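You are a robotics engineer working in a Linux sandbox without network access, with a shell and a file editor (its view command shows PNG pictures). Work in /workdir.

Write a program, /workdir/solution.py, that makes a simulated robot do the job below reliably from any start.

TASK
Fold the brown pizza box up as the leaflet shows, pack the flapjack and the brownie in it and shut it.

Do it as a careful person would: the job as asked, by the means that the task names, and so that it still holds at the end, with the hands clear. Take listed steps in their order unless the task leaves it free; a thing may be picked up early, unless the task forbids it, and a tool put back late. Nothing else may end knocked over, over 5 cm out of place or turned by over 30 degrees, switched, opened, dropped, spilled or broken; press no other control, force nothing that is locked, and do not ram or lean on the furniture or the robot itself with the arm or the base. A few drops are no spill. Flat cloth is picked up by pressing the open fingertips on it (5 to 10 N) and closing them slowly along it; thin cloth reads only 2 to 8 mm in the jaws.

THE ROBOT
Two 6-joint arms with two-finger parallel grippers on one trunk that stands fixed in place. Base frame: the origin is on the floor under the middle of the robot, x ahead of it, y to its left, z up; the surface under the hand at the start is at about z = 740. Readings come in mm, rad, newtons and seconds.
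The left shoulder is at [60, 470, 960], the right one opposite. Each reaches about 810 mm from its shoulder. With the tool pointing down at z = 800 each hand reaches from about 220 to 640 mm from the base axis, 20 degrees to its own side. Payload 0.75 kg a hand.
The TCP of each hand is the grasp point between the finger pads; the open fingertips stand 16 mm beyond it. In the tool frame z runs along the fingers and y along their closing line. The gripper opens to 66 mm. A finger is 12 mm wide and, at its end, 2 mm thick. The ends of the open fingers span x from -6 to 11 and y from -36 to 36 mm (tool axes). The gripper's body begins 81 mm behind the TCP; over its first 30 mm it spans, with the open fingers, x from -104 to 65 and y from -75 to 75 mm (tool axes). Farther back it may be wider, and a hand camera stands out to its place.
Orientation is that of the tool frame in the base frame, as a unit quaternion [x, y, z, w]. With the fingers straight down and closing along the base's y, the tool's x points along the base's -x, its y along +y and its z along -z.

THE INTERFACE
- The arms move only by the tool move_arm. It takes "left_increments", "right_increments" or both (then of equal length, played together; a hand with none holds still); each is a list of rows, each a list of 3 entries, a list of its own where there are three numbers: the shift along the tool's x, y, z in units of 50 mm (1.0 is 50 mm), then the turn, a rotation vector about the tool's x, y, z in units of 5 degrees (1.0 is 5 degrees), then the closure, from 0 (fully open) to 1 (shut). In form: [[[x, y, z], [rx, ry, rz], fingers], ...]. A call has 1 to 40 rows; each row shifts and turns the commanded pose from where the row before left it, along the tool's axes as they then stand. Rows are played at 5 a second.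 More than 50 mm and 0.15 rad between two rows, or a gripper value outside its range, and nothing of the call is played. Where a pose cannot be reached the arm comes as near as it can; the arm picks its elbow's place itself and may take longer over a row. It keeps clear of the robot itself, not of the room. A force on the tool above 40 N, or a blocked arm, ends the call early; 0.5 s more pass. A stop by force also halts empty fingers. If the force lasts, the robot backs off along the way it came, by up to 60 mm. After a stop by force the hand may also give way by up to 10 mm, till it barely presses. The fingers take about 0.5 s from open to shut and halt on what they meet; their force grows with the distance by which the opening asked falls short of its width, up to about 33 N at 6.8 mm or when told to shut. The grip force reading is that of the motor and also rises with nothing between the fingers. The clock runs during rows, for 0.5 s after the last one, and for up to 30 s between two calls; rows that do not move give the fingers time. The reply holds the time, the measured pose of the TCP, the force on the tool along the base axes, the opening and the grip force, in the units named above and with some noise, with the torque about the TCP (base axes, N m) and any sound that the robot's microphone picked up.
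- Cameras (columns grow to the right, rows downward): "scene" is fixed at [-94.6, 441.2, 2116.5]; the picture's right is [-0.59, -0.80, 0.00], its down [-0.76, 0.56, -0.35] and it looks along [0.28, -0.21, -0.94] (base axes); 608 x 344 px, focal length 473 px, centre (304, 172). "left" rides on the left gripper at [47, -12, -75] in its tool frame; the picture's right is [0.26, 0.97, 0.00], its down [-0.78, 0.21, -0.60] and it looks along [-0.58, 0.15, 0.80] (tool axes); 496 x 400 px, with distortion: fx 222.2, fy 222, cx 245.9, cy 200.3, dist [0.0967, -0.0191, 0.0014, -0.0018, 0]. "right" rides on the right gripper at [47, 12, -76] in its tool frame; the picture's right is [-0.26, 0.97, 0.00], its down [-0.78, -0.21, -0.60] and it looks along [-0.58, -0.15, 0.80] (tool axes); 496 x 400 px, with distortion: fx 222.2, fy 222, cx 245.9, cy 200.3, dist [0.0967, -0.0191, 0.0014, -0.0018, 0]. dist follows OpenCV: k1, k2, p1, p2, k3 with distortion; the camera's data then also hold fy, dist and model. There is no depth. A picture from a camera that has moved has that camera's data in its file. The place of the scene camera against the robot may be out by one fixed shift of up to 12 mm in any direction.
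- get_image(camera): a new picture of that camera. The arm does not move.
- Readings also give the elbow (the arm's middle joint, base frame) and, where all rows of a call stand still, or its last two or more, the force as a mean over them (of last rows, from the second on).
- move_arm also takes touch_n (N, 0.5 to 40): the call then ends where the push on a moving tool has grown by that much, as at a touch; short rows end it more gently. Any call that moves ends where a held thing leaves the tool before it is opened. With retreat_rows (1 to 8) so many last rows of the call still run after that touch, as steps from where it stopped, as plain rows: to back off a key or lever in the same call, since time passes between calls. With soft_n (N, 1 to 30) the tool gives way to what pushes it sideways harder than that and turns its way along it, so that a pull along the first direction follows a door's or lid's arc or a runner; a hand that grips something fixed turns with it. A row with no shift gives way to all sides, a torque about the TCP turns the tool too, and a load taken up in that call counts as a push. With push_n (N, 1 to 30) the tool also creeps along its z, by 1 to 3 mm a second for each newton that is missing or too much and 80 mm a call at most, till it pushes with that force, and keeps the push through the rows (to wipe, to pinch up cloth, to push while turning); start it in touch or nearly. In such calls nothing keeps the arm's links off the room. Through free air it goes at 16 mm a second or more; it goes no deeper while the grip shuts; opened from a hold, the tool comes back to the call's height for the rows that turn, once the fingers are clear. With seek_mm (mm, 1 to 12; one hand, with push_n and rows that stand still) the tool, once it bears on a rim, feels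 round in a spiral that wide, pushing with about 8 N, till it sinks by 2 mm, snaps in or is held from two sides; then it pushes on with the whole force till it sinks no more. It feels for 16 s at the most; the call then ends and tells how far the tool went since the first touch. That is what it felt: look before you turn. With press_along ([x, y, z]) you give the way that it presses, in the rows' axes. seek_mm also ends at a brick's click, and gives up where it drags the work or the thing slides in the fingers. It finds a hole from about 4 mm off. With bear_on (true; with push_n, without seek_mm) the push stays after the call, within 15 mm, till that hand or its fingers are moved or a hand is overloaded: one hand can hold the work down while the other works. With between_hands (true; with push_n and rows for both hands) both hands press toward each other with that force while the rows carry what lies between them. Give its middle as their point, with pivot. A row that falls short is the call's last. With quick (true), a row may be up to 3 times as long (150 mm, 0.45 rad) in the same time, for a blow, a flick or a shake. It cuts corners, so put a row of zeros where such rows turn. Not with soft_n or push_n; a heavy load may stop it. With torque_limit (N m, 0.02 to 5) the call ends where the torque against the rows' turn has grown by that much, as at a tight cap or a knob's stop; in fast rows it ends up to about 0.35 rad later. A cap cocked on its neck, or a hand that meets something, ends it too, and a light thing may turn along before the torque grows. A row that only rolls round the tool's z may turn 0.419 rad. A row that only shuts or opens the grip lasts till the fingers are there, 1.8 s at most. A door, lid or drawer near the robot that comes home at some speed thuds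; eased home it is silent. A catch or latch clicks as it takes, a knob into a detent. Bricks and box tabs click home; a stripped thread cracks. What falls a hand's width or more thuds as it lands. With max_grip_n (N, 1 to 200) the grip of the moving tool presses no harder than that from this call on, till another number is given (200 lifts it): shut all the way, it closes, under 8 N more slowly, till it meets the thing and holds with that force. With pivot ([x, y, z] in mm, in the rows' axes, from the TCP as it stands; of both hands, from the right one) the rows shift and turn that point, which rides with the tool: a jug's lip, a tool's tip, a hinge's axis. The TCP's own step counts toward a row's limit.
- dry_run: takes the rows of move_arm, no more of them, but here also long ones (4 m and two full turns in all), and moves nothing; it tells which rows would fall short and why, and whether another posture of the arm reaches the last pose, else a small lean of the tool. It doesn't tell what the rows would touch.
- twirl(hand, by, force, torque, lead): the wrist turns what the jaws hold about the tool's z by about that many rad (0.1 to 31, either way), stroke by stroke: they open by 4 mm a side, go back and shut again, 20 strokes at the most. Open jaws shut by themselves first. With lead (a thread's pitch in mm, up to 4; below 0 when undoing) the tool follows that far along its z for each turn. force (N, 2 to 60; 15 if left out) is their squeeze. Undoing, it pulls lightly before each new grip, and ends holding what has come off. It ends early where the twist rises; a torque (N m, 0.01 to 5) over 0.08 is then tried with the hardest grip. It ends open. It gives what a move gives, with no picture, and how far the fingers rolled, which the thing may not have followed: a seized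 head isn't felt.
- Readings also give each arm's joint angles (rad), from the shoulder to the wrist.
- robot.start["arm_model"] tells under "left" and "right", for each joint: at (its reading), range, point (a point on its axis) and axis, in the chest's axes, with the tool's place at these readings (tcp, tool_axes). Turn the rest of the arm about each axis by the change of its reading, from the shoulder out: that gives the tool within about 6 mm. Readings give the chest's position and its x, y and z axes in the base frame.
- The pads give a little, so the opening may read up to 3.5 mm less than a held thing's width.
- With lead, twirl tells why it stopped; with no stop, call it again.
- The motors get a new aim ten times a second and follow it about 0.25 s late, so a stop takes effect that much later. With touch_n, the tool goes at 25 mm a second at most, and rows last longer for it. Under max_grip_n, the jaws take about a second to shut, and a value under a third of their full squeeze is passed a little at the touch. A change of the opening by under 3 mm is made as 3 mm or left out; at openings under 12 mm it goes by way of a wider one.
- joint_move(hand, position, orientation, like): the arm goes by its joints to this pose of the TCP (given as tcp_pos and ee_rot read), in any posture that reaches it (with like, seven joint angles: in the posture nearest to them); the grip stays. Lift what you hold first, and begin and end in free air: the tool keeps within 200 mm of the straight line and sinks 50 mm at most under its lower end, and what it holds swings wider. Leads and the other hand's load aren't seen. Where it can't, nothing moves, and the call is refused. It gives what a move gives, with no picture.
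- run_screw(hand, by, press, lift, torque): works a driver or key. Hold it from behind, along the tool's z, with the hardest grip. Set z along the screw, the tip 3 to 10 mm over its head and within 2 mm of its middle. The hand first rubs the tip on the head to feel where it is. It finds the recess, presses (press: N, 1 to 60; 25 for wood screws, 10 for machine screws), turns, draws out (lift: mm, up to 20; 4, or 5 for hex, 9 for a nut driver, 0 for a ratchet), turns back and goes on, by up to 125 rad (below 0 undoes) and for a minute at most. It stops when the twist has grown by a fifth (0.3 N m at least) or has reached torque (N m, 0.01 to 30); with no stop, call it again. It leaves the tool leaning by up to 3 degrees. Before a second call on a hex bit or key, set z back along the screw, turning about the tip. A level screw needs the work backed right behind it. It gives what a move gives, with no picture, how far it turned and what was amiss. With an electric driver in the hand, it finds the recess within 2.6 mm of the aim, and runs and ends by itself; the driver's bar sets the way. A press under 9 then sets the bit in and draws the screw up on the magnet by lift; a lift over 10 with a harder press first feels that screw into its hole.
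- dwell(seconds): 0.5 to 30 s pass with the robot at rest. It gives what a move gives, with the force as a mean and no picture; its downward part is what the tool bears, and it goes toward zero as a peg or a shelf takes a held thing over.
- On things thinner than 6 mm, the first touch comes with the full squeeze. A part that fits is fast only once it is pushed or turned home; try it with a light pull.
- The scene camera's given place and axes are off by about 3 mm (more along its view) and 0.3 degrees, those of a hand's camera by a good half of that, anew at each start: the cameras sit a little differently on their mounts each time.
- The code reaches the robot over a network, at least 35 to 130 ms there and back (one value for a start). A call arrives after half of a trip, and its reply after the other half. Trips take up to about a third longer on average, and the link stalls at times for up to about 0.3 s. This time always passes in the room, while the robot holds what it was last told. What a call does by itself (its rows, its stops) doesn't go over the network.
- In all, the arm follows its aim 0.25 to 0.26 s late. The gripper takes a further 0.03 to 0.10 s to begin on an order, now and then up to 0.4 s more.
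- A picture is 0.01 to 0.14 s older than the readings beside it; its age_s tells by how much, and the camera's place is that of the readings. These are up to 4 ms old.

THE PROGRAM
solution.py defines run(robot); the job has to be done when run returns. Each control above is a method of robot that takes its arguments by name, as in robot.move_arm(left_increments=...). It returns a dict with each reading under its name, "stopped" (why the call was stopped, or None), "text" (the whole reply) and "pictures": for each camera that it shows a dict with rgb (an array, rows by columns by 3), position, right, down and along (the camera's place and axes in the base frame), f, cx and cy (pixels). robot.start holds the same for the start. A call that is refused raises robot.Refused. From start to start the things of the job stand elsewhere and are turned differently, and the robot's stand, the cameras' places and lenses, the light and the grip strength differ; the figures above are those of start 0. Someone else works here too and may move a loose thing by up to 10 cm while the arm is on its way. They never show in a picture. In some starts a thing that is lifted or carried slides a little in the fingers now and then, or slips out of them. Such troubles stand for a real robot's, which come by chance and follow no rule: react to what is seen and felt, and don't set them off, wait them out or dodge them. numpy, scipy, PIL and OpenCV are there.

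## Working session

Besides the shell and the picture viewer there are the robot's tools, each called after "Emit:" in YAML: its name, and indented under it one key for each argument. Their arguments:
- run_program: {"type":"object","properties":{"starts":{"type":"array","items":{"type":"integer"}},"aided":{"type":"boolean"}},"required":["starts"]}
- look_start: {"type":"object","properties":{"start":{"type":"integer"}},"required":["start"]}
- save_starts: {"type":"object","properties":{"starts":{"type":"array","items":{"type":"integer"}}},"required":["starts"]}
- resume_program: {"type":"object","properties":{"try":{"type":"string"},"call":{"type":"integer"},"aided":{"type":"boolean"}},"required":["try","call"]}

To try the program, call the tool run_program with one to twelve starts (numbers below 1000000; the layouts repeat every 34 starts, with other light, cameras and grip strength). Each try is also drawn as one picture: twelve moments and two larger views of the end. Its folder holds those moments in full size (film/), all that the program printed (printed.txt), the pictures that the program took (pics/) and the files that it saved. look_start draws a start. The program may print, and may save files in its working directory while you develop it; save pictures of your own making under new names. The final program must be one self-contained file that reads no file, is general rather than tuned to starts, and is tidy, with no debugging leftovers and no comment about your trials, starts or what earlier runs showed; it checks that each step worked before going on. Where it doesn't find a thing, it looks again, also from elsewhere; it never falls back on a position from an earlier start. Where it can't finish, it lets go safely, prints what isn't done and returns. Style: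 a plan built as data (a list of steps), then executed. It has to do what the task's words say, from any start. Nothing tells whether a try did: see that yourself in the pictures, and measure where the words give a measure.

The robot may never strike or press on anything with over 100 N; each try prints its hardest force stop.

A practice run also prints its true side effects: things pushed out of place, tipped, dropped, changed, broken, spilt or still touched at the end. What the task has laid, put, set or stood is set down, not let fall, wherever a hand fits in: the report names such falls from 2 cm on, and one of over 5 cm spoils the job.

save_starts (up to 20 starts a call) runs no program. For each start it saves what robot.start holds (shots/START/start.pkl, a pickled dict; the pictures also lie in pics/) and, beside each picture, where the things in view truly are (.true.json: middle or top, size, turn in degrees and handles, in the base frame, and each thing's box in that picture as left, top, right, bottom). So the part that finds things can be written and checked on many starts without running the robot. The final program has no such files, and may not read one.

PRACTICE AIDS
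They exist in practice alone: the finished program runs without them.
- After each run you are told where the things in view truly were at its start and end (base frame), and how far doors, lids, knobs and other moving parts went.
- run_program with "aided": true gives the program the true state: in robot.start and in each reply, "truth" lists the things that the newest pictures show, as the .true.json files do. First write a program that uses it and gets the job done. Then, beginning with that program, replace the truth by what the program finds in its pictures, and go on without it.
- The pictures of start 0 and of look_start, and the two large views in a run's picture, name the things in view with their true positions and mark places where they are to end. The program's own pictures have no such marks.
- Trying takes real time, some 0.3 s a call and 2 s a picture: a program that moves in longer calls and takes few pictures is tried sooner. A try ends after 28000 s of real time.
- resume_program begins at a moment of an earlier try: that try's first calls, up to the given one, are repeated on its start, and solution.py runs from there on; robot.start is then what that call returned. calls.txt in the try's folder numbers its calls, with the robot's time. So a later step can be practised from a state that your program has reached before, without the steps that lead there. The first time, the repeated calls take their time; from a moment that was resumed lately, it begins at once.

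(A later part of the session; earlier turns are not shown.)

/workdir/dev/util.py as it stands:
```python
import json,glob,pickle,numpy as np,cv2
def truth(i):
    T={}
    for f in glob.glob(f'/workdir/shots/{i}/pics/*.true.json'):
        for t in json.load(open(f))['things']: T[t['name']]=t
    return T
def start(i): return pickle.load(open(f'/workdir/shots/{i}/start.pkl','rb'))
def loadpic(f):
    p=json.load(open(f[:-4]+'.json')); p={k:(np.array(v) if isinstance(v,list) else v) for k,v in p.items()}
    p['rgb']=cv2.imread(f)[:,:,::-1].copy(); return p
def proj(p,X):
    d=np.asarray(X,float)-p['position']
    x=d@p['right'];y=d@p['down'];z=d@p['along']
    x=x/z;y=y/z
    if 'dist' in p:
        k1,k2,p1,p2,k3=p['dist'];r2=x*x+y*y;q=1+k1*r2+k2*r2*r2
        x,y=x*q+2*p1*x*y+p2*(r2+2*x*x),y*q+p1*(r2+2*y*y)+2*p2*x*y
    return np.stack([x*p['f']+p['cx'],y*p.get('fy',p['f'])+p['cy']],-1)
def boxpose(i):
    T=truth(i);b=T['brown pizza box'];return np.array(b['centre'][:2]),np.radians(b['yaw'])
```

```bash
cd /workdir; cat src/g_steps.py
```

```text
# ---------------------------------------------------------------- the steps

SIDES = {'right': 1, 'left': -1}
FRONT = ('front wall', 'wall top', 'inner wall')
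FRONT_EARS = ('right front ear', 'left front ear')
WALLS = ('right wall', 'left wall')
LID = ('back wall', 'lid', 'flap', 'right wing', 'left wing')
SPRING_BACK = .585                     # a crease that is held for SETTING seconds keeps this share of its angle
SETTING = 7
HOVER = 100.0


def leaning(lean, side, flip):
    """Fingers down, leaning toward x and toward y; the jaws close along x."""
    return turn('y', -lean) @ turn('x', side) @ pointing(0, 0, 90 * flip)


def rear_tip(hand, gap):
    """The lowest corner of the rear finger of a leaning hand, in the hand's own frame."""
    return shift(-5 * np.sign(round(hand[2, 0], 1)), -np.sign(hand[0, 1]) * gap / 2)


def on_arc(angle, radius, height=0.0):
    """x and z of a point on a panel that is folded up by the angle, in the frame of its crease."""
    return -radius * cos(angle), height + radius * sin(angle)


def push(angle, inward, onward):
    """A force on a panel that is folded up by the angle: toward its crease, and round it."""
    return inward * cos(angle) + onward * sin(angle), 0, onward * cos(angle) - inward * sin(angle)


def within(pose, **beats):
    return {beat: [way.within(pose) for way in ways] for beat, ways in beats.items()}


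def pressing(spots):
    """Roles that hold the box down with shut fingers on one of the spots."""
    for spot, azimuth, tilt, roll in itertools.product(spots, range(0, 360, 45), (15, 33, 50), range(0, 360, 90)):
        above, near, on = (shift(*spot, z) @ pointing(azimuth, tilt, roll) for z in (HOVER, CARD + 9, CARD))
        yield Role({'hold': [Way(above, 0), Way(near, 0), Way(on, 0, -3 * UP, pace=3), Way(on, 0, -12 * UP, rest=2)],
                    'let go': [Way(on, 0, -6 * UP), Way(near, 0, pace=5), Way(above, 0)]}, cost=tilt / 20)


def pinch(angles, panel, side, u, v, tilt, flip):
    """The hand astride an upright panel at a point of the blank; a tilt above zero points it toward the lid."""
    part = shift(z=-TABLE) @ BOX.parts(BOX.state(angles))[BOX.names.index(panel)]
    return part @ shift(side * u, v, CARD / 2) @ turn('z', 90 + side * (90 - tilt)) @ turn('y', 90) @ turn('z', 90 * flip)


def standing_walls(angles):
    return [(wall, side) for wall, side in zip(WALLS, SIDES.values()) if angles[wall] > 70]


def wall_grips(angles, places, tilts):
    """Poses astride the side walls that stand."""
    for (wall, side), v, tilt, flip in itertools.product(standing_walls(angles), places, tilts, (1, -1)):
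        yield pinch(angles, wall, side, 86.5 + 32 + abs(tilt) / 8, v, tilt, flip)


def taking(pose, gap=44):
    return [Way(shift(z=65) @ pose, gap), Way(pose, gap), Way(pose, 0, rest=3)]


def leaving(pose, gap=30):
    return [Way(pose, gap, rest=2), Way(shift(z=65) @ pose, gap)]


def check_pinch(hand):
    if not 1 < hand.arm.width < 6:
        raise Trouble(f'the {hand.arm.name} hand has no card in it')


class Step:
    title = ''
    order = ()                         # of the beats of all its parts
    touched = ()                       # the panels that the leading hand may touch
    course = [{}]                      # angles that the box goes through; the last are the result
    mishaps = []                       # angles that it may be left with instead
    supports = np.zeros((0, 2))        # points in the box's frame that need the table under them
    focus = (0, 0)                     # the point from above which the result shows

    def parts(self, angles):
        """The roles for the leading hand; then for each part of the other hand its roles and what they touch."""
        raise NotImplementedError

    def perform(self, rig, *hands):
        raise NotImplementedError

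    def done(self, rig):
        raise NotImplementedError


class Crease(Step):
    """Lift a flat panel by its edge, and bend it so far over that it springs back to the angle wanted."""
    order = ('hold', 'touch', 'push', 'flick', 'reach', 'bend', 'back', 'let go')

    def __init__(self, panel, length, angle, least, carried=()):
        self.title, self.panel, self.length = f'fold up the {panel}', panel, length
        self.angle, self.least, self.peak, self.reached = angle, least, angle / SPRING_BACK, None
        self.touched, self.crease = (panel, *carried), BOX.panels[panel].crease
        self.course = [{panel: a} for a in (60, 120, self.peak)] + [{panel: angle} | dict.fromkeys(carried, -30)]
        self.mishaps = [{panel: a} | dict.fromkeys(carried, 0) for a in (0, 20, 40, 65)]
        self.supports = apply(self.crease, np.array([[-length - 10, 0, 0], [100, 0, 0]]))[:, :2]
        self.focus = self.supports[1]

    def parts(self, angles):
        spots = apply(self.crease, grid([90, 115, 140], [0], [0]))[:, :2]
        return [(self.lifting(angles.get(self.panel, 0), side, flip) for side in (-35, -25, -15, 15, 25, 35)
                 for flip in (1, -1)), (pressing(spots), ())]

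    def lifting(self, start, side, flip):
        hand, edge, radius = leaning(9, side, flip), self.length, self.length - 12

        def at(x, z, gap=OPEN, **more):
            return Way(shift(x, 0, z) @ hand @ inv(rear_tip(hand, gap)), gap, **more)

        def on_face(angle, force, gap=22, **more):
            return at(*on_arc(angle - atan(CARD / 2, radius), radius, CARD / 2), gap, load=push(angle, 0, force), **more)

        def under_edge(angle):
            x, z = on_arc(angle, edge)
            return at(x + 1, max(z - 14, 1), load=(4, 0, 1.5 * (z > 15)), pace=6)

        outside, rest, beats = -edge - 11, self.peak * SPRING_BACK, {}
        above = at(outside, HOVER - 10)
        if start < 10:
            beats = dict(
                touch=[above, at(outside, 12), at(outside, 0, load=(0, 0, -6), pace=4, rest=1)],
                push=[at(outside + 2, 0, load=(0, 0, -2)), at(-edge, 0, load=(0, 0, -2), pace=3),
                      at(-edge, 0, load=push(0, 9, 0)), at(-edge, 0, load=push(0, 17, 0), rest=1)],
                flick=[at(*on_arc(a, edge), load=push(a, 17, min(4, a / 3) + 1.5)) for a in np.linspace(0, 50, 9)[1:]])
            above, start = at(*on_arc(42, edge + 30)), 20
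        arc = [under_edge(a) for a in (15, 25, 35, 45, 60, 75) if a > min(start - 12, 50)]
        return Role(within(
            self.crease, **beats,
            reach=[above, at(outside - 4, 40), at(outside, on_arc(max(start - 12, 0), edge)[1] / 2 + 1, pace=10)],
            bend=arc + [on_face(88, 4, rest=1)] + [on_face(a, 4, pace=8) for a in np.linspace(88, self.peak - 12, 7)[1:]]
            + [on_face(self.peak, 4, pace=4, rest=1)],
            back=[on_face(a, 0) for a in np.linspace(self.peak, rest, 6)[1:]]
            + [on_face(rest - 24, 0, 44), at(on_arc(rest - 24, radius)[0], HOVER - 10, 44)]), cost=abs(abs(side) - 22) / 6)

    def finger(self, hand):
        """At what angle about the crease the rear fingertip is, and how far from the crease."""
        tip = inv(hand.frame @ self.crease) @ hand.arm.tip
        x, _, z = (tip @ rear_tip(tip, hand.arm.gap))[:3, 3] - [0, 0, CARD / 2]
        return atan(z, -x) + atan(CARD / 2, np.hypot(x, z)), np.hypot(x, z)

    def perform(self, rig, hand, holder):
        holder.hold_down(31)
        if 'flick' in hand.role.beats:
            hand.come('touch')
            hand.feel('touch', UP)
            if hand.feel('push', self.crease[:3, 0], holder) > 9:
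                raise Trouble('the finger rode over the edge')
            hand.play('flick', holder)
            if self.finger(hand)[1] < self.length - 9:
                raise Trouble('the finger slipped off the edge')
        else:
            hand.come('reach')
        hand.play('reach', holder)
        hand.play('bend', holder)
        for force in range(6, 25, 2):
            if self.finger(hand)[0] > self.peak - 2:
                break
            load = self.crease[:3, :3] @ push(self.peak, 0, force)
            hand.follow([replace(hand.role.beats['bend'][-1], load=load)], holder)
        rig.wait(SETTING)
        self.reached = self.finger(hand)[0]
        hand.play('back', holder)
        holder.play('let go')

    def done(self, rig):
        angle = rig.room.box.angles[self.panel]
        if self.reached and self.angle / 2 < angle < self.least:
            self.peak = min(self.reached + (self.angle - angle) / SPRING_BACK, self.peak + 8, 168)
        self.reached = None
        return angle >= self.least


class Ear(Step):
    """Pinch an ear from above and twist it in."""
    order = ('hold', 'take', 'twist', 'back', 'let go')
    peak = 151

    def __init__(self, side, end):
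        self.panel, self.side, self.end = f'{side} {end} ear', SIDES[side], 1 if end == 'back' else -1
        self.title, self.touched, self.twisted = f'fold in the {self.panel}', (self.panel,), False
        self.wall = f'{side} wall'
        self.course = [{self.panel: a, self.wall: 90} for a in (self.peak, 88)]
        self.mishaps = [{self.panel: a} for a in (-45, -15, 15)]

    def parts(self, angles):
        spots = grid([-45 * self.side], [-180, -40, 40, 130])
        return [(self.twisting(angles, tilt, flip) for tilt in (-15, 0, 15) for flip in (1, -1)), (pressing(spots), ())]

    def twisting(self, angles, tilt, flip):
        def at(angle, wall=91):
            return pinch({self.panel: angle, self.wall: wall}, self.panel, self.side, 86.5 + 34, self.end * (88.3 + 44),
                         tilt, flip)

        start = angles[self.panel]
        return Role({'take': taking(at(start, angles[self.wall]), 58),
                     'twist': [Way(at(a), 0) for a in np.linspace(start, self.peak, 16)[1:]],
                     'back': [Way(at(a), 0) for a in np.linspace(self.peak, 88, 6)[1:]] + leaving(at(88))}, abs(tilt) / 2)

    def perform(self, rig, hand, holder):
        holder.hold_down(18)
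        hand.come('take')
        hand.play('take')
        check_pinch(hand)
        hand.play('twist')
        rig.wait(SETTING)
        check_pinch(hand)
        self.twisted = True
        hand.play('back')
        holder.play('let go')

    def done(self, rig):
        return self.twisted and rig.room.box.angles[self.panel] > 55


class RaiseFront(Step):
    """Tip the box up by a side wall, put a finger under the front and fold that up at its lowest crease."""
    title = 'fold up the front wall'
    order = ('take', 'tip', 'under', 'lower', 'hold', 'fold', 'back', 'let go')
    touched = FRONT
    course = [{'front wall': a} for a in (20, 92, 48)]
    mishaps = [{'front wall': a} for a in (0, 15, 30)]
    supports = np.array([[0, -150.]])
    focus = (0, -40)

    def parts(self, angles):
        return [(self.folding(side, flip) for side in (-30, -15, 0, 15, 30) for flip in (1, -1)),
                (map(self.tipping, wall_grips(angles, (-20, 10, 40), (-40, -20, 0))), WALLS),
                (pressing(grid([-25, 25], [0, 35])), ())]

    @staticmethod
    def tipping(grip):
        lid_end = shift(y=372)
        return Role({'take': taking(grip), 'tip': [Way(lid_end @ turn('x', -4.5) @ inv(lid_end) @ grip, 0, pace=6)],
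                     'lower': [Way(shift(z=2) @ grip, 0, pace=6)] + leaving(shift(z=2) @ grip, 44)})

    @staticmethod
    def folding(side, flip):
        def at(x, z, lean, **more):
            hand = leaning(lean, side, flip)
            return Way(shift(x, 0, z) @ hand @ inv(rear_tip(hand, OPEN)), **more)

        return Role(within(
            BOX.panels['front wall'].crease,
            under=[at(-175, 60, 50), at(-165, 8, 50), at(-100, 8, 50, pace=10), at(-95, 18, 50, pace=10)],
            fold=[at(*on_arc(a, r), lean, pace=10)
                  for a, r, lean in ((25, 95, 45), (45, 92, 35), (60, 90, 25), (75, 90, 15), (92, 90, 10))],
            back=[at(*on_arc(a, r), 10) for a, r in ((70, 90), (45, 105), (42, 150))] + [at(-130, 140, 10)]),
            cost=abs(side) / 8)

    def perform(self, rig, hand, lifter, holder):
        hand.come('under')
        lifter.come('take')
        lifter.play('take')
        check_pinch(lifter)
        lifter.play('tip')
        check_pinch(lifter)
        hand.play('under')
        lifter.play('lower')
        holder.hold_down(20, look=False)
        hand.play('fold')
        rig.wait(3)
        hand.play('back')
        holder.play('let go')

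    def done(self, rig):
        return rig.room.box.angles['front wall'] > 36


class RollFront(Step):
    """Roll the inner wall over the front ears, then squeeze and rock it till its tabs click into the base."""
    title = 'roll the inner wall over and lock it'
    order = ('hold', 'roll', 'clasp', 'let go', 'squeeze', 'rock', 'leave')
    touched = FRONT + FRONT_EARS
    course = [dict(zip(FRONT, (90, 80, 100))) | dict.fromkeys(FRONT_EARS + WALLS, 90)]
    mishaps = [dict(zip(FRONT, angles)) for angles in ((48, 0, 0), (52, 30, 15), (52, 54, 32), (55, 50, 60))]
    focus = (0, -40)
    clicked = False

    def parts(self, angles):
        return [(self.rolling(side, flip) for side in (-20, -10, 0, 10, 20) for flip in (1, -1)),
                (pressing(grid([-25, 25], [35, 70])), ())]

    @staticmethod
    def rolling(side, flip):
        def ahead(x, z, lean, load=(0, 0, 0), pace=8):
            return Way(shift(x, 0, z) @ leaning(lean, side, flip) @ shift(y=-flip * OPEN / 2), OPEN, load, pace)

        def astride(x, z, lean, gap, **more):
            return Way(shift(x, 0, z) @ leaning(lean, side, flip), gap, **more)

        over = [ahead(*on_arc(90 + a, 24, 58.6), 25 if a < 30 else 15, np.add(push(90 + a, 0, 6), (2, 0, 0)))
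                for a in range(20, 121, 20)]
        return Role(within(
            BOX.panels['front wall'].crease,
            roll=[ahead(-110, 140, 25), ahead(-95, 70, 25, pace=20), ahead(-50, 75, 25, (2, 0, 0)),
                  ahead(-3, 82.6, 25, (4, 0, 0)), *over, ahead(28, 36, 8, (0, 0, -4)), ahead(28, 28, 4, (0, 0, -3))],
            clasp=[astride(8, 24, 0, 40, rest=1), astride(13, 26, 0, 29, rest=1)],
            squeeze=[astride(7, 24, -15, 29, pace=3), astride(7, 24, -15, 0, load=(0, 0, -4), rest=3)],
            rock=[astride(x, 24, lean, 0, load=(0, 0, -4), rest=2)
                  for lean, x in ((-10, 5), (-5, 4), (0, 3.5), (4, 3.5), (-5, 3), (-12, 1))],
            leave=[astride(3.5, 24, 0, 0)] + leaving(astride(3.5, 24, 0, 0).pose, OPEN)), cost=abs(side) / 4)

    def perform(self, rig, hand, holder):
        holder.hold_down(22)
        hand.come('roll')
        rig.heard = ''
        hand.play('roll', holder)
        hand.play('clasp', holder)
        holder.play('let go')
        rig.room.box.expect_angles(self.course[-1], 5)
        rig.go_home(holder.arm)
        hand.play('squeeze')
        for _ in range(4):
            hand.play('rock')
            if 'click' in rig.heard:
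                self.clicked = True
                break
        hand.play('leave')

    def done(self, rig):
        return rig.room.box.angles['front wall'] > 80


def on_lid(back_wall, lid, along, off=0.0):
    """The point so far along the lid from its crease and so far off its outer face."""
    pose = (shift(0, 91.5, CARD / 2) @ turn('x', back_wall) @ shift(y=57) @ turn('x', lid)
            @ shift(0, along, -CARD / 2 - off))
    return shift(*pose[:3, 3])


class Shut(Step):
    """One hand pushes the lid up and over; the other curls the flap in behind the front wall and presses the lid home."""
    title = 'shut the lid'
    order = ('take', 'start', 'raise', 'free', 'lower', 'catch', 'block', 'tuck', 'press', 'off', 'leave')
    touched = LID
    course = [{'back wall': b, 'lid': a} for b, a in ((30, 5), (60, 10), (90, 20), (90, 45))] + [
        {'back wall': 89, 'lid': 92, 'flap': 87, 'right back ear': 90, 'left back ear': 90}]
    mishaps = [{'back wall': b, 'lid': a} for b, a in ((0, 0), (15, 2), (45, 10), (50, 30), (85, 45), (85, 65), (88, 78))]

    def parts(self, angles):
        return [(self.pushing(angles['flap'], side, roll) for side in range(-40, 41, 10) for roll in range(0, 360, 45)),
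                (map(self.steadying, wall_grips(angles, (-45, -30), (45, 55))), WALLS + LID),
                ((self.tucking(side, flip) for side in (-20, -10, 0, 10, 20) for flip in (1, -1)), LID)]

    @staticmethod
    def steadying(grip):
        back = grip @ shift(z=-90)
        return Role({'take': [Way(back, 30), Way(grip, 30), Way(grip, 0, (0, 0, -2), rest=3)],
                     'free': [Way(grip, 26, rest=2), Way(back, 26)]})

    @staticmethod
    def pushing(flap, side, roll):
        def at(point, tilt, **more):
            return Way(point @ turn('x', -tilt) @ turn('y', side) @ pointing(-90, 0, roll), 0, **more)

        def under_flap(angle):
            point = shift(0, 91.5, CARD / 2) @ turn('x', angle) @ shift(y=230.5) @ turn('x', flap) @ shift(0, 22, -5)
            return at(shift(*point[:3, 3]), 55, pace=12)

        return Role({
            'start': [at(shift(0, 390, HOVER), 55), at(shift(0, 380, 16), 55), *map(under_flap, range(0, 41, 8))],
            'raise': [*map(under_flap, (30, 20, 10)), at(shift(0, 360, 17), 55), at(shift(0, 295, 17), 55, pace=12)]
            + [at(on_lid(*pose), tilt, pace=12)
               for *pose, tilt in ((40, 8, 145, 60), (80, 14, 135, 55), (90, 20, 130, 50), (90, 42, 128, 45))],
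            'lower': [at(on_lid(90, 52, 110), 50, pace=8), at(on_lid(90, 62, 95), 55, pace=8)],
            'block': [at(on_lid(90, 62, 80, 20), 55), at(shift(0, 125, 100), 50), at(shift(0, 125, 45), 35),
                      at(shift(0, 96, 45), 30, pace=10)],
            'leave': [at(shift(0, 125, 45), 30), at(shift(0, 135, HOVER + 20), 30)]}, cost=abs(side) / 8)

    @staticmethod
    def tucking(side, flip):
        def at(short, tilt, gap, onward=0, down=0):
            upper = on_lid(90, 90 - short, 143.5)
            return Way(upper @ turn('z', 90) @ leaning(tilt, side, flip) @ shift(y=-flip * gap / 2), gap,
                       (0, onward, -down), pace=8)

        first = at(38, 30, OPEN)
        return Role({
            'catch': [Way(shift(0, -90, 50) @ first.pose), replace(first, pace=20), at(25, 30, OPEN, 0, 2)],
            'tuck': [at(24, 33, 52, 2, 2), at(22, 35, 39, 3, 3), at(16, 41, 39, 3, 3), at(12, 44, 39, 3, 3),
                     at(12, 25, 50, 0, 3), at(11, 12, OPEN, 0, 3)],
            'press': [at(5, 10, OPEN, 0, 4), at(0, 10, OPEN, 0, 6)],
            'off': [at(3, 10, OPEN), replace(at(28, 10, OPEN), pace=20)]}, cost=abs(side) / 4)

    def perform(self, rig, pusher, steadier, tucker):
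        steadier.come('take')
        steadier.play('take')
        check_pinch(steadier)
        pusher.come('start')
        pusher.play('start')
        rig.wait(4)
        pusher.play('raise')
        rig.wait(4)
        steadier.play('free')
        pusher.play('lower')
        rig.room.box.expect_angles({'back wall': 90, 'lid': 66}, 5)
        tucker.come('catch', look=False)
        tucker.play('catch')
        pusher.play('block')
        tucker.play('tuck', pusher)
        tucker.play('press', pusher)
        rig.wait(8)
        tucker.play('off')
        pusher.play('leave')

    def done(self, rig):
        angles = rig.room.box.angles
        return angles['back wall'] + angles['lid'] > 175
```

```bash
cd /workdir; cat src/j_move.py src/k_bars.py src/l_run.py; cat dev/tail.py dev/go.py dev/b.sh dev/lg.sh
```

```text
# ---------------------------------------------------------------- moving the box


class Slide(Step):
    """Take the box by a side wall, or press on the flat blank with both fingertips, and slide it along a path."""
    order = ('take', 'leave')
    touched = WALLS

    def parts(self, angles):
        grips = list(wall_grips(angles, (-45, 0, 45), (-40, -20, 0, 20, 40)))
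        return [map(self.pinching, grips) if grips else self.dragging()]

    @staticmethod
    def pinching(grip):
        return Role({'take': taking(grip) + [Way(shift(z=2) @ grip, 0)], 'leave': leaving(grip)},
                    cost=4 * (1 + grip[2, 2]) * 5 + abs(grip[1, 3]) / 20)

    @staticmethod
    def dragging():
        for v, azimuth, tilt, roll in itertools.product((-35, 35, 235), range(0, 360, 30), (15, 30, 45), (0, 180)):
            above, near, on = (shift(0, v, z + 5 * sin(tilt)) @ pointing(azimuth, tilt, roll) for z in (70, CARD + 9, CARD))
            yield Role({'take': [Way(above), Way(near), Way(on, load=(0, 0, -3), pace=3), Way(on, load=(0, 0, -14), rest=1)],
                        'leave': [Way(on), Way(near, pace=5), Way(above)]}, cost=abs(tilt - 30) / 6 + v / 60)

    def leg(self, rig, path):
        """The hand and the role that get farthest along the path, and how far."""
        part, options = Casting(rig, self, rig.room.box.angles).lead, []
        for arm in rig.arms:
            q, spare = map(np.array, zip(*(part.fitness(arm, rig.room, on_table(*place)) for place in path)))
            spare[1:][abs(np.diff(q, axis=0)).max((2, 3)) > 60] = -1
            spare = np.minimum.accumulate(spare)
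            for role, own in zip(part.roles, spare.T):
                count = (own > 3).sum()
                options.append((count, min(own[count - 1], 15) - role.cost, arm, role))
        count, _, arm, role = max(options, key=lambda option: option[:2])
        if count < 2:
            raise Trouble('no hand can move the box')
        return Hand(rig, arm, role), count

    def along(self, rig, path):
        box = rig.room.box
        hand, count = self.leg(rig, path)
        hand.come('take')
        held = hand.role.beats['take'][-1]
        if held.gap:
            hand.feel('take', UP)
        else:
            hand.play('take')
            check_pinch(hand)
        held = held.within(inv(box.pose) @ hand.frame)
        ways = []
        for before, place in zip(path, path[1:count]):
            way = held.within(on_table(*place))
            heading = unit((way.pose - on_table(*before) @ held.pose)[:3, 3])
            ways.append(replace(way, load=way.load - .3 * way.load[2] * heading, pace=16))
        rig.go(hand.arm, ways)
        if not held.gap:
            rig.go(hand.arm, [ways[-1]], shift(*(ways[-1].pose - hand.arm.tip)[:2, 3]))
        hand.frame = on_table(*path[count - 1]) @ inv(box.pose) @ hand.frame
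        box.expect_place(path[count - 1], 10, 3)
        hand.play('leave')


# ---------------------------------------------------------------- handling the bars

BAR_GRIP = 4.0                         # well under what dents them
RELEASE = 60.0                         # the opening that frees one
LIFT = 35.0
GRIP_CHOICES = grid((-20, 0, 20), range(-50, 51, 10), (0, 180)).T          # along the bar, tilt, roll
GRIPS = shift(0, GRIP_CHOICES[0], 4 + 5 * sin(abs(GRIP_CHOICES[1]))) @ pointing(90, *GRIP_CHOICES[1:])
GRIP_COSTS = abs(GRIP_CHOICES[0]) / 5 + abs(GRIP_CHOICES[1]) / 12


def spare_at(rig, arm, poses, gap, bar):
    """How much an arm has to spare with its hand at each of the poses, where it may touch only that bar."""
    spare = np.minimum(arm.solve(poses)[1], ENOUGH)
    able = spare > 0
    if able.any():
        balls = placed(poses[able], hand_balls(gap))
        room = np.minimum(rig.room.clearance(balls), 2 * apart(balls, thinned(rig.room.loose_balls(bar), 12)) + 8)
        spare[able] = np.minimum(spare[able], room.min(1))
    return spare


def grip_spare(rig, arm, bar, poses, which=slice(None)):
    """For each pose of a bar and each grip, how much the arm has to spare in taking it or laying it down so."""
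    hands = poses[..., None, :, :] @ GRIPS[which]
    return np.minimum(*(spare_at(rig, arm, shift(z=z) @ hands, OPEN, bar) for z in (0, 50))) - GRIP_COSTS[which]


def bar_room(rig, bar, poses):
    """How much room a bar has on the table at each of the poses."""
    balls = placed(poses, BAR_BALLS)
    room = np.minimum(rig.room.clearance(balls, low=True), apart(balls, thinned(rig.room.loose_balls(bar), 12)) + 8)
    return np.minimum(room, rig.room.support(balls[..., :3]) - 15).min(-1)


def settle(rig, arm, way):
    """Go to a waypoint, and tell the shift that makes up for how far off the fingers come to rest."""
    rig.go(arm, [replace(way, rest=1)])
    return shift(*(way.pose - arm.tip)[:3, 3].clip(-4, 4) / 2)


def check_bar(arm):
    if not 44 < arm.width < 56:
        raise Trouble(f'the {arm.name} hand has no bar in it')


def take_bar(rig, arm, bar, grip):
    rig.travel_to(arm, shift(z=50) @ bar.pose @ grip, OPEN)
    rig.confirm(arm, bar)
    pose = bar.pose @ grip
    pose = settle(rig, arm, Way(shift(z=22) @ pose)) @ pose
    rig.go(arm, [Way(pose, pace=6, rest=1)])
    rig.go(arm, [Way(pose, 0, rest=7)], max_grip_n=BAR_GRIP)
    check_bar(arm)
    rig.go(arm, [Way(shift(z=LIFT) @ pose, 0, pace=8)])
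    check_bar(arm)


def lay_bar(rig, arm, pose, height):
    """Lower the hand that holds a bar to the pose, let go and rise."""
    pose = settle(rig, arm, Way(shift(z=15) @ pose, 0, pace=12)) @ pose
    check_bar(arm)
    rig.go(arm, [Way(pose, 0, pace=4, rest=1), Way(pose, RELEASE, rest=4)])
    rig.go(arm, [Way(shift(z=height) @ pose, RELEASE, pace=12)], max_grip_n=FULL_GRIP)


def parking_options(rig, bar, needs, clear_for):
    """Score, arm, grip and pose for laying a bar where it is clear of more than so many of the needs,
    or where the other arm can take it on."""
    poses = on_table(*grid(range(200, 760, 30), range(-760, 950, 30), range(0, 180, 30)).T)
    poses = poses[rig.room.support(poses[:, :3, 3]) > 55]
    poses = poses[bar_room(rig, bar, poses) > 15]
    gaps = np.array([bar_gap(poses[:, None], thinned(floor, 12), on_table(*places[::-2].T)).min(1) for floor, places in needs])
    lasts = (np.minimum.accumulate(gaps) > BAR_GAP + 12).sum(0)
    merit = np.where(lasts == len(needs), 25 + gaps.min(0).clip(0, 70) / 10, 8 * lasts / len(needs))
    merit[lasts <= clear_for] = -np.inf
    picks = {arm: grip_spare(rig, arm, bar, bar.pose) for arm in rig.arms}
    for arm, pick in picks.items():
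        worth = merit
        if pick.max() > 0 and picks[rig.other(arm)].max() < 6 and not bar.handed_on:
            ease = grip_spare(rig, rig.other(arm), bar, poses, GRIP_CHOICES[0] == 0).max(-1)
            worth = np.maximum(merit, np.where(ease > 10, 10 + ease / 4, -np.inf))
        spots, worth = poses[np.isfinite(worth)], worth[np.isfinite(worth)]
        for k, about in itertools.product(np.flatnonzero(pick > 0), (0, 180)):
            targets = spots @ turn('z', about)
            spare = np.minimum(grip_spare(rig, arm, bar, targets, [k])[:, 0], pick[k])
            turned = abs(wrap(atan(targets[:, 1, 0], targets[:, 0, 0]) - bar.state[2]))
            effort = norm((targets - bar.pose)[:, :3, 3], axis=1) / 120 + turned / 60 + np.maximum(14 - spare, 0) ** 2 / 12
            scores = np.where(spare > 3, worth - effort, -np.inf)
            yield from ((scores[n], arm, GRIPS[k], targets[n]) for n in np.argsort(-scores)[:2] if spare[n] > 3)


def park(rig, bar, needs):
    """Lay a bar aside if it is in the way of one of the needs and there is a better place. Tells whether it did."""
    clashes = [k for k, need in enumerate(needs) if in_the_way(bar, *need)]
    if not clashes:
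        return False
    options = sorted(parking_options(rig, bar, needs, clashes[0]), key=lambda option: -option[0])
    for _, arm, grip, target in options[:8]:
        start, end = (arm.solve(shift(z=LIFT) @ pose @ grip)[0] for pose in (bar.pose, target))
        if rig.route(arm, start, end, 0, bar, grip) is not None:
            take_bar(rig, arm, bar, grip)
            rig.travel_to(arm, shift(z=LIFT) @ target @ grip, 0, bar, grip)
            lay_bar(rig, arm, target @ grip, 50)
            bar.expect_place(place_of(target), 6, 4)
            bar.handed_on = any(in_the_way(bar, *need) for need in needs)
            rig.confirm(arm, bar)
            rig.go_home(arm)
            return True
    bar.parking *= 3
    return False


def easy_to_take(rig, bar, poses):
    return np.maximum(*(grip_spare(rig, arm, bar, poses).max(-1) for arm in rig.arms))


def nudge(rig, bar):
    """Push a bar along the table with two fingertips, to where it is easier to take."""
    options = []
    for heading, half, gap in ((0, 26, 60), (180, 26, 60), (90, 62.5, 32), (270, 62.5, 32)):
        side = bar.pose @ turn('z', heading)
        tilt, roll = grid(range(-55, 31, 5), (0, 180)).T
        hands = shift(-half - 6 - 12 * np.tan(np.radians(abs(tilt.clip(max=0)))), 0, 4 + 5 * sin(abs(tilt))) @ pointing(0, tilt, roll)
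        for far, veer in grid((30, 55, 80, 110), (-.2, 0, .2)):
            moves = [shift(y=1 / np.radians(veer)) @ turn('z', veer * s) @ shift(y=-1 / np.radians(veer)) if veer else shift(s)
                     for s in np.linspace(0, far, 6)]
            poses = side @ np.array(moves) @ turn('z', -heading)
            room = bar_room(rig, bar, poses)
            if room[1:].min() < min(10, room[0]):
                continue
            gain = easy_to_take(rig, bar, poses[-1])
            before = [shift(z=45) @ side @ shift(-12), side @ shift(-12)]
            line = np.array(before + [side @ move for move in moves] + [shift(z=45) @ side @ moves[-1] @ shift(-8)])
            for arm in rig.arms:
                spare = spare_at(rig, arm, line[:, None] @ hands, gap, bar).min(0) - abs(tilt) / 12
                score = min(gain, 14) + min(spare.max(), 10) - far / 40 - abs(veer) * 5
                if spare.max() > 0:
                    options.append((score, arm, line @ hands[spare.argmax()], gap, poses[-1]))
    if not options:
        raise Trouble('a bar is out of reach')
    _, arm, line, gap, target = max(options, key=lambda option: option[0])
    line, target = inv(bar.pose) @ line, inv(bar.pose) @ target
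    rig.travel_to(arm, bar.pose @ line[0], gap)
    rig.confirm(arm, bar)
    rig.go(arm, [Way(pose, gap, pace=8) for pose in line[1:]], bar.pose)
    bar.expect_place(place_of(bar.pose @ target), 8, 5)
    rig.confirm(arm, bar)
    rig.go_home(arm)


class Pack(Step):
    """Lay a bar across the base of the box."""
    order = ('put', 'leave')

    def __init__(self, bar, v):
        self.title, self.bar, self.slot = 'pack a bar', bar, shift(0, v, CARD) @ turn('z', 90)
        self.laid = False

    def parts(self, angles):
        return [(self.packing(grip, cost, about) for grip, cost in zip(GRIPS, GRIP_COSTS) for about in (0, 180))]

    def packing(self, grip, cost, about):
        put, pick = self.slot @ turn('z', about) @ grip, self.bar.pose @ grip
        return Role({'put': [Way(shift(z=75) @ put, 0), Way(put, 0)], 'leave': [Way(shift(z=75) @ put, RELEASE)]}, cost,
                    {'pick': [Way(shift(z=50) @ pick), Way(pick)]})

    def perform(self, rig, hand):
        grip = inv(self.bar.pose) @ hand.role.elsewhere['pick'][-1].pose
        above, put = (rig.room.box.pose @ way.pose for way in hand.role.beats['put'])
        take_bar(rig, hand.arm, self.bar, grip)
        rig.travel_to(hand.arm, above, 0, self.bar, grip)
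        rig.look(hand.arm)
        lay_bar(rig, hand.arm, put, 75)
        rig.look(hand.arm)
        self.laid = True
        rig.room.bars.remove(self.bar)

    def done(self, rig):
        return self.laid


# ---------------------------------------------------------------- the plan and carrying it out

ATTEMPTS = 4
PREPARATIONS = 10                      # moves of the box or the bars ahead of one step


def make_plan(bars):
    """The leaflet's steps, with the bars packed before the lid is shut."""
    return [
        *[Crease(f'{side} wall', 57.7, 89, 85, [f'{side} front ear', f'{side} back ear']) for side in SIDES],
        *[Ear(side, end) for end in ('front', 'back') for side in SIDES],
        RaiseFront(),
        RollFront(),
        *[Crease(f'{side} wing', 50, 91, 86) for side in SIDES],
        Crease('flap', 50, 62, 45),
        *[Pack(bar, v) for bar, v in zip(bars, (37, -27))],
        Shut(),
    ]


def prepare(rig, stations, steps):
    """Bring the box to where the first of the steps can be done, with no bar in the way. Gives its cast."""
    room, moves = rig.room, 0
    for _ in range(PREPARATIONS):
        awkward = [bar for bar in room.bars if easy_to_take(rig, bar, bar.pose) < 6]
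        if awkward:
            nudge(rig, awkward[0])
            continue
        needs = stations.needs(steps, stations.choose(steps, moves))
        if any(park(rig, bar, needs) for bar in list(room.bars)):
            continue
        floor, places = needs[0]
        if any(in_the_way(bar, floor, places) for bar in room.bars):
            raise Trouble('a bar is in the way')
        if len(places) == 1:
            return Casting(rig, steps[0], room.box.angles).best(places[0])
        Slide().along(rig, places)
        rig.withdraw()
        inspect(rig, [{}])
        moves += 1
    raise Trouble('the box did not get to its place')


def carry_out(rig, stations, steps):
    """Do the first of the steps, till it is seen to be done."""
    step = steps[0]
    for _ in range(ATTEMPTS):
        guesses = [{}]
        try:
            cast = prepare(rig, stations, steps)
            guesses += step.mishaps + step.course[-1:]
            lead, *helps = cast.roles
            step.perform(rig, Hand(rig, cast.arm, lead), *(Hand(rig, rig.other(cast.arm), role) for role in helps))
            guesses.reverse()
        except Trouble as trouble:
            print(f'{step.title}: {trouble}')
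        rig.withdraw()
        inspect(rig, guesses, step.focus)
        if step.done(rig):
            return
    raise Trouble(f'could not {step.title}')


def run(robot):
    rig = Rig(robot)
    survey(rig)
    plan, stations = make_plan(rig.room.bars), Stations(rig)
    while plan:
        carry_out(rig, stations, plan)
        plan.pop(0)


# ======================================================== development only
import pickle, base64, time, traceback, io, copy
np.set_printoptions(precision=0, suppress=True, linewidth=200)
LOG = open('log.txt', 'w')
REF = {'': (0, 0), 'right side': (86.5, 0), 'left side': (-86.5, 0), 'back wall': (0, 91.5), 'front wall': (0, -91.5)}
SHORT = {'right side': 'RS', 'left side': 'LS', 'right back ear': 'rb', 'left back ear': 'lb', 'right front ear': 'rf', 'left front ear': 'lf', 'front wall': 'FW', 'wall top': 'WT', 'inner wall': 'IW', 'back wall': 'BW', 'lid': 'LID', 'lid flap': 'FL', 'right lid wing': 'rw', 'left lid wing': 'lw'}
MINE = {'right wall': 'RS', 'left wall': 'LS', 'flap': 'FL', 'right wing': 'rw', 'left wing': 'lw'}
class Proxy:
    def __init__(s, robot, calls=0):
        s.robot, s.calls, s.last, s.start, s.truth, s.old = robot, calls, robot.start, robot.start, None, {}
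        s.known, s.place, s.said = [], np.full(3, np.nan), []
    def __getattr__(s, name):
        def call(**kw):
            s.calls += 1
            reply = getattr(s.robot, name)(**kw)
            s.last = {**s.last, **reply}
            if reply.get('truth'):
                s.truth = reply['truth']; place = true_place_now()
                if np.isfinite(place).all(): s.place = place
                s.truth = list({x['name']: x for x in s.known + reply['truth']}.values()); s.known = s.truth
            if reply.get('stopped'): log('  STOPPED', reply['stopped'])
            for line in reply.get('text', '').splitlines():
                if not line.startswith(('time', 'left_', 'right_', 'chest', 'stopped in', 'left joints allow', 'right joints allow')) and name != 'get_image' and line.strip() and line not in s.said: log('  >', line[:200]); s.said += [line] * ('heard' not in line)
            return reply
        return call
P = None
def log(*a): print(f"[{P.calls} {P.last['time_s']:.0f}s]", *a, file=LOG, flush=True)
def true_place(): return P.place
def true_place_now():
    t = {x['name'][16:]: x for x in P.truth or [] if x['name'].startswith('brown pizza box')}
    A = np.array([REF[k] for k in REF if k in t]); B = np.array([t[k].get('pivot', t[k]['centre'])[:2] for k in REF if k in t])
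    if len(A) < 2: return np.full(3, np.nan)
    a = A - A.mean(0); b = B - B.mean(0); ang = atan((a[:, 0] * b[:, 1] - a[:, 1] * b[:, 0]).sum(), (a * b).sum())
    return np.r_[B.mean(0) - turn('z', ang)[:2, :2] @ A.mean(0), ang]
def true_angles():
    t = {x['name'][16:]: x for x in P.truth or [] if x['name'].startswith('brown pizza box')}
    return {SHORT[k]: t[k]['now'] for k in SHORT if k in t}
def changes():
    now = true_angles(); now.update(zip(('x', 'y', 'yaw'), true_place()))
    for x in P.truth or []:
        if x['name'] in ('flapjack', 'brownie'): now.update({x['name'][0] + k: v for k, v in zip(('x', 'y', 'z', 'yaw', 'tilt'), [*x['centre'], x['yaw'], x['tilt']])})
        if x['name'] == 'brown pizza box': now['tilt'] = x['tilt']
    out = {k: v for k, v in now.items() if abs(v - P.old.get(k, 0)) > 1.5}
    P.old.update(out)
    return ' '.join(f'{k}={v:.0f}' for k, v in out.items())
def belief(rig):
    b = rig.room.box; t = true_angles(); mine = {MINE.get(k) or SHORT.get(k): v for k, v in b.angles.items()}
    if not t: return f'{b.state[:3]} ' + ' '.join(f'{k}={v:.0f}' for k, v in mine.items() if k and abs(v) > 3)
    return f'err {b.state[:3] - true_place()} ' + ' '.join(f'{k}:{mine[k]:.0f}/{v:.0f}' for k, v in t.items() if abs(mine[k] - v) > 2.5)
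def wrap_fn(owner, name, before=None, after=None):
    f = getattr(owner, name) if owner else globals()[name]
    def g(*a, **k):
        if before: before(*a, **k)
        try: r = f(*a, **k)
        except Trouble as t:
            if not getattr(t, 'logged', 0): log(f'  TROUBLE in {name}: {t}', changes()); t.logged = 1
            raise
        if after: after(r, *a, **k)
        return r
    setattr(owner, name, g) if owner else globals().__setitem__(name, g)
def force(arm): return np.array(P.last[arm.name + '_wrist_force'])
def after_play(r, h, beat, *a, **k):
    if VERBOSE: log(f'   {h.arm.name[0]} {beat} lag{h.lag} F{h.frame[:3, :3].T @ force(h.arm)} w{h.arm.width:.0f}', changes())
wrap_fn(Hand, 'play', after=after_play)
wrap_fn(Hand, 'come')
wrap_fn(Hand, 'hold_down', after=lambda r, h, *a, **k: VERBOSE and log(f'   held F{force(h.arm)} load{h.arm.load}', changes()))
wrap_fn(Crease, 'finger', after=lambda r, s, h: VERBOSE and log(f'    finger {np.array(r)} F{force(h.arm)}', changes()))
wrap_fn(Rig, 'confirm', after=lambda r, rig, arm, thing: VERBOSE and log(f'   {arm.name[0]} confirm', belief(rig) if thing.shape is BOX else thing.state[:3], changes()))
wrap_fn(Rig, 'withdraw')
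def before_sync(a):
    if hasattr(a, 'sent'):
        v = to_vector(inv(a.sent) @ a.command(a.q))
        if norm(v[:3]) > 9: log('   sync', a.name, v)
wrap_fn(Arm, 'sync', before=before_sync)
wrap_fn(None, 'inspect', after=lambda r, rig, *a: log('  inspect', belief(rig), '|', changes()))
wrap_fn(None, 'seek_box', before=lambda *a: log('  seek_box'))
wrap_fn(None, 'park', after=lambda r, rig, bar, s: r and log('  park at', bar.state[:3], bar.handed_on, changes()))
wrap_fn(None, 'nudge', before=lambda rig, bar: log('  nudge', bar.state[:3]), after=lambda r, rig, bar: log('  nudged', bar.state[:3], changes()))
wrap_fn(None, 'take_bar', after=lambda r, rig, arm, *a: log(f'  took w{arm.width} f{P.last[arm.name + "_grasp_force"]}', changes()))
wrap_fn(None, 'lay_bar', after=lambda r, rig, arm, *a: log('  laid', changes()))
wrap_fn(Slide, 'along', before=lambda s, rig, path: log('  slide', path[0], '->', path[-1]), after=lambda r, s, rig, path: log('  slid to', rig.room.box.state[:3], changes()))
wrap_fn(None, 'prepare', after=lambda c, rig, st, steps: log(f'  cast {c.arm.name} spare {c.spare:.0f} at', rig.room.box.state[:3]))
for cls in (Crease, Ear, RaiseFront, RollFront, Shut, Pack): wrap_fn(cls, 'perform')
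def dump(rig, plan):
    def thing(t): return dict(vars(t), shape=t.shape is BOX)
    bars = list(dict.fromkeys(rig.room.bars + [s.bar for s in plan if isinstance(s, Pack)]))
    return dict(calls=P.calls, arms=[dict(vars(a)) for a in rig.arms], leaflet=rig.room.leaflet, box=thing(rig.room.box), bars=[thing(b) for b in bars],
                loose=len(rig.room.bars), left=len(plan), packs=[bars.index(s.bar) for s in plan if isinstance(s, Pack)], old=P.old)
def restore(d):
    def thing(v):
        t = Thing(BOX if v['shape'] else BAR, (0, 0, 0)); vars(t).update({k: x for k, x in v.items() if k != 'shape'}); return t
    rig = Rig.__new__(Rig); rig.robot, rig.heard, rig.arms = P, '', []
    for v in d['arms']:
        a = Arm.__new__(Arm); vars(a).update(v); rig.arms.append(a)
    rig.room = Room([a.shoulder for a in rig.arms]); rig.room.leaflet = d['leaflet']; rig.room.box = thing(d['box'])
    bars = [thing(b) for b in d['bars']]; rig.room.bars = bars[:d['loose']]; P.old = d['old']
    return rig, make_plan(([None, None] + [bars[k] for k in d['packs']])[-2:])[-d['left']:]
def run(robot):
    global P
    d = pickle.loads(base64.b64decode(STATE)) if STATE else None
    P = Proxy(robot, d['calls'] if d else 0)
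    try:
        if d: rig, plan = restore(d)
        else:
            rig = Rig(P); survey(rig); plan = make_plan(rig.room.bars)
            log('survey', belief(rig), [b.state[:3] for b in rig.room.bars], changes())
        stations = Stations(rig)
        for _ in range(STEPS):
            if not plan: log('ALL DONE'); break
            pickle.dump(dump(rig, plan), open(f'state{14 - len(plan)}.pkl', 'wb'))
            log(f'== {14 - len(plan)} {plan[0].title}')
            carry_out(rig, stations, plan); plan.pop(0)
        pickle.dump(dump(rig, plan), open(f'state{14 - len(plan)}.pkl', 'wb'))
    except Exception:
        print('FAILED', traceback.format_exc()[-700:], file=LOG, flush=True)
    P.get_image(camera='scene'); log('end', changes())
"""go.py [steps] [verbose] [run_dir step] : build a development solution.py"""
import sys,subprocess,base64,pickle,glob
steps=int(sys.argv[1]) if len(sys.argv)>1 else 99
verbose=int(sys.argv[2]) if len(sys.argv)>2 else 1
state=''
if len(sys.argv)>4:
    d=glob.glob(f'/workdir/runs/{sys.argv[3]}*')[0];raw=open(f'{d}/state{sys.argv[4]}.pkl','rb').read();state=base64.b64encode(raw).decode()
    print('resume',d.split('/')[-1],'call',pickle.loads(raw)['calls'])
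extra=open(sys.argv[5]).read() if len(sys.argv)>5 else ''
open('/tmp/cfg.py','w').write(f'\nSTEPS={steps}\nVERBOSE={verbose}\nSTATE={state!r}\n'+extra)
subprocess.run(['/workdir/dev/b.sh','dev/tail.py','/tmp/cfg.py'])
#!/bin/bash
# build lib.py (for offline tests) and solution.py (with optional experiment tail)
cd /workdir; cat src/[a-z]_*.py > dev/lib.py; cat dev/lib.py $@ > solution.py
#!/bin/bash
# lg.sh run-prefix [from [to]]
cd /workdir; for d in runs/$1*; do echo "## $d"; sed 's/  */ /g; s/\. / /g; s/\.\]/]/g; s/\[ /[/g; s/-0 /0 /g; s/-0\]/0]/g; s/ (the readings are.*//; s/the force on the tool passed its limit/force/' $d/log.txt | grep -v "joints allow" | sed -n "${2:-1},${3:-400}p" | cut -c1-${W:-170}; done
```

```bash
cd /workdir; ls runs | tail -20; dev/lg.sh 055 | tail -60; cat dev/off.py | head -80
```

```text
046_start9
047_start12
047_start24
048_start12
048_start24
049_start12
049_start24
050_start12
050_start24
051_start12
052_start12
053_start12
053_start24
054_start12
054_start24
054_start32
054_start7
055_start12
056_start12
057_start12
[362 1038s] finger [104 37] F[-1 3 0] FL=107
[363 1045s] finger [106 37] F[-1 3 -1] 
[364 1048s] l back lag[0 4 -1] F[1 0 -2] w44 FL=63
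[365 1050s] r let go lag[1 2 2] F[0 0 -2] w0 
[370 1063s] inspect err [-5 -1 0] rb:94/89 WT:63/80 | 
[370 1063s] == 11 pack a bar
[370 1063s] cast right spare 24 at [305 -88 0]
[372 1067s] r confirm [624 -336 -60] 
[376 1075s] took w45.9 f3.4 bx=628 bz=785
[381 1085s] laid bx=308 by=-55 bz=751 byaw=-90
[386 1095s] inspect err [-5 -2 0] rb:94/89 WT:63/80 | 
[386 1095s] == 12 pack a bar
[386 1095s] slide [304 -89 0] -> [300 -90 1]
[388 1098s] r confirm err [-4 -1 1] rb:94/89 WT:63/80 
[389 1102s] r take lag[-3 -4 -2] F[1 2 -1] w2 
[392 1105s] r leave lag[2 -5 0] F[0 0 -1] w30 LID=-1 by=-53
[392 1105s] slid to [300 -90 1] 
[396 1114s] inspect err [-5 -3 0] rb:93/89 FW:93/90 WT:62/80 | 
[396 1114s] cast right spare 11 at [303 -89 1]
[398 1118s] r confirm [249 -364 38] fx=252 fy=-376
[400 1121s] STOPPED stopped in row 5 (right hand): force at 41 N
[400 1121s] > stops so far: 1, the hardest at 41 N
[400 1121s] TROUBLE in take_bar: stopped in row 5 (right hand): force at 41 N
[405 1133s] inspect err [-5 -3 0] rb:93/89 FW:93/90 WT:61/80 | 
[405 1133s] slide [303 -88 1] -> [300 -90 1]
[407 1137s] r confirm err [-5 -1 1] rb:93/89 FW:93/90 WT:61/80 
[408 1140s] r take lag[-1 -6 -5] F[1 1 -3] w2 
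[411 1144s] r leave lag[-1 -4 -3] F[-1 0 -1] w30 x=306 y=-82 bx=303 by=-50
[411 1144s] slid to [300 -90 1] 
[415 1153s] inspect err [-5 -2 0] rb:93/89 rf:87/90 FW:92/90 WT:61/80 | 
[415 1153s] cast right spare 11 at [302 -85 1]
[417 1157s] TROUBLE in confirm: a thing is not where it was 
[421 1166s] inspect err [-5 -2 0] rb:92/89 rf:87/90 FW:92/90 WT:60/80 | 
[421 1166s] slide [301 -85 1] -> [300 -90 1]
[423 1170s] r confirm err [-5 -1 1] rb:92/89 rf:87/90 FW:92/90 WT:60/80 
[424 1173s] r take lag[-5 -5 -4] F[2 2 -2] w2 x=305
[427 1176s] r leave lag[0 -2 0] F[0 1 -2] w30 x=308 y=-85 bx=306 by=-52
[427 1176s] slid to [300 -90 1] 
[431 1185s] inspect err [-5 -2 1] rb:92/89 rf:87/90 FW:92/90 WT:60/80 | 
[431 1185s] cast right spare 11 at [304 -87 1]
[433 1189s] TROUBLE in confirm: a thing is not where it was 
[437 1198s] inspect err [-5 -2 1] rb:92/89 rf:87/90 FW:92/90 WT:59/80 | 
[437 1198s] slide [304 -87 1] -> [300 -90 1]
[439 1202s] r confirm err [-5 -1 1] rb:92/89 rf:87/90 FW:92/90 WT:59/80 
[440 1205s] r take lag[1 -2 -3] F[-1 0 -2] w2 x=312
[443 1209s] r leave lag[6 2 -1] F[0 0 -1] w30 x=309 y=-89 bx=304 by=-56
[443 1209s] slid to [300 -90 1] 
[447 1218s] inspect err [-5 -2 1] rb:92/89 rf:86/90 FW:92/90 WT:59/80 | 
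[447 1218s] cast right spare 11 at [304 -92 1]
[449 1221s] TROUBLE in confirm: a thing is not where it was 
[453 1230s] inspect err [-5 -2 1] rf:86/90 FW:92/90 WT:58/80 | 
FAILED Traceback (most recent call last):
 File "solution.py", line 2246, in run
 carry_out(rig, stations, plan); plan.pop(0)
 ~~~~~~~~~^^^^^^^^^^^^^^^^^^^^^
 File "solution.py", line 2123, in carry_out
 raise Trouble(f'could not {step.title}')
<run_path>.Trouble: could not pack a bar

[454 1230s] end 
"""offline helpers"""
import sys,time,pickle,glob,json;sys.path.insert(0,'/workdir/dev')
import util,flatfit
from lib import *
np.set_printoptions(precision=1,suppress=True,linewidth=200)
class R: pass
def true_place(i): return place_of(flatfit.true_box(list(util.truth(i%34).values())))
def load(run):
    r=R();r.start=pickle.load(open(run+'/start.pkl','rb'));rig=Rig(r);arms={a.name:a for a in rig.arms}
    return rig,[View(p,arms.get(n)) for p,n,q in pickle.load(open(run+'/views.pkl','rb'))]
def overlay(view,shape,state,pose=None,s=1):
    pose=view.pose if pose is None else pose
    im=cv2.resize(view.rgb.astype(np.uint8)[:,:,::-1],None,fx=s,fy=s,interpolation=cv2.INTER_CUBIC)
    pts,owner,out,tg=match_outline(view,shape,state,pose,3)
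    u=view.project(apply(shape.parts(state)[owner],pts[:,None])[:,0],pose)
    for p,t in zip(u,tg):
        ok=np.isfinite(t[0]) and norm(t-p)<1.3
        cv2.circle(im,(int((p[0]+.5)*s),int((p[1]+.5)*s)),1 if s>1 else 0,(0,255,0) if ok else (0,0,255),-1)
    return im
def mont(ims,cols,out='/tmp/m.png'):
    H=max(i.shape[0] for i in ims);W=max(i.shape[1] for i in ims);M=np.zeros((-(-len(ims)//cols)*H,cols*W,3),np.uint8)
    for k,im in enumerate(ims): M[k//cols*H:k//cols*H+im.shape[0],k%cols*W:k%cols*W+im.shape[1]]=im
    cv2.imwrite(out,M)
def loadcal(run):
    rig,views=load(run);c,p=pickle.load(open(run+'/cal.pkl','rb'))
    for a,(o,cam,s) in zip(rig.arms,c): a.offset,a.camera,a.seat=o,cam,s
    rig.room.box=Thing(BOX,p);return rig,views
RUNS=sorted(r[:-8] for r in glob.glob('runs/04[56]_start*/cal.pkl'))
def loadroom(run):
    rig,views=loadcal(run);l,e,b,bars=pickle.load(open(run+'/room.pkl','rb'));rig.room.leaflet=l;rig.room.bars=[Thing(BAR,p) for p in bars];return rig,views
def truthrig(i):
    r=R();r.start=util.start(i);rig=Rig(r);l,b,bars=pickle.load(open('/workdir/dev/rooms.pkl','rb'))[i]
    rig.room.leaflet=l;rig.room.box=Thing(BOX,b);rig.room.bars=[Thing(BAR,p) for p in bars]
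    for a in rig.arms: a.q=a.goal=rig.home(a);a.tip=a.forward(a.q)
    return rig
def loadstate(run,k):
    d=pickle.load(open(glob.glob(f'/workdir/runs/{run}*')[0]+f'/state{k}.pkl','rb'))
    def thing(v):
        t=Thing(BOX if v['shape'] else BAR,(0,0,0));vars(t).update({k:x for k,x in v.items() if k!='shape'});return t
    rig=Rig.__new__(Rig);rig.heard,rig.arms='',[]
    for v in d['arms']:
        a=Arm.__new__(Arm);vars(a).update(v);rig.arms.append(a)
    rig.room=Room([a.shoulder for a in rig.arms]);rig.room.leaflet=d['leaflet'];rig.room.box=thing(d['box'])
    bars=[thing(b) for b in d['bars']];rig.room.bars=bars[:d['loose']]
    return rig,make_plan(([None,None]+[bars[k] for k in d['packs']])[-2:])[-d['left']:]
def pic(run,n,rig):
    f=glob.glob(f'/workdir/runs/{run}*/pics/{n:03d}_*.png')[0];name=f[:-4].split('_')[-1]
    return View(util.loadpic(f),{a.name:a for a in rig.arms}.get(name))
def drawmap(rig,boxes=(),pts=(),s=.42):
    "top view: x up, y left"
    im=np.full((int(1000*s),int(1500*s),3),255,np.uint8)
    def px(p): p=np.atleast_2d(p);return np.round(np.c_[(900-p[:,1])*s,(950-p[:,0])*s]).astype(np.int32)
    def poly(T,P,c,fill=False):
        q=px(apply(T,with_column(np.array(P,float),0)))
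        cv2.fillPoly(im,[q],c) if fill else cv2.polylines(im,[q],True,c,1)
    L=rig.room.leaflet;poly(L,[(-450,-650),(250,-650),(250,650),(-450,650)],(225,225,225),1);poly(L,[(0,-210),(190,-210),(190,210),(0,210)],(200,120,0),1)
    poly(np.eye(4),[(175,-900),(175,900)],(0,0,0))
    for a in rig.arms: cv2.circle(im,tuple(map(int,px(a.shoulder)[0])),int(600*s),(150,150,150),1)
    for p,c in pts:
        for q in px(p): cv2.circle(im,tuple(map(int,q)),1,c,-1)
    for k,(st,c) in enumerate(list(boxes)+[(rig.room.box.state,(0,90,160))]):
        for part,pan in zip(BOX.parts(st),BOX.panels.values()): poly(part,pan.outline,c)
    for b in rig.room.bars: poly(b.pose,BAR.panels['bar'].outline,(0,0,200),1)
    return im
def mockstate(i,k):
    import shutil,os;os.makedirs('/workdir/runs/m',exist_ok=True);shutil.copy(f'/tmp/mock/{i}/state{k}.pkl','/workdir/runs/m/');r=loadstate('m',k);shutil.rmtree('/workdir/runs/m');return r
```

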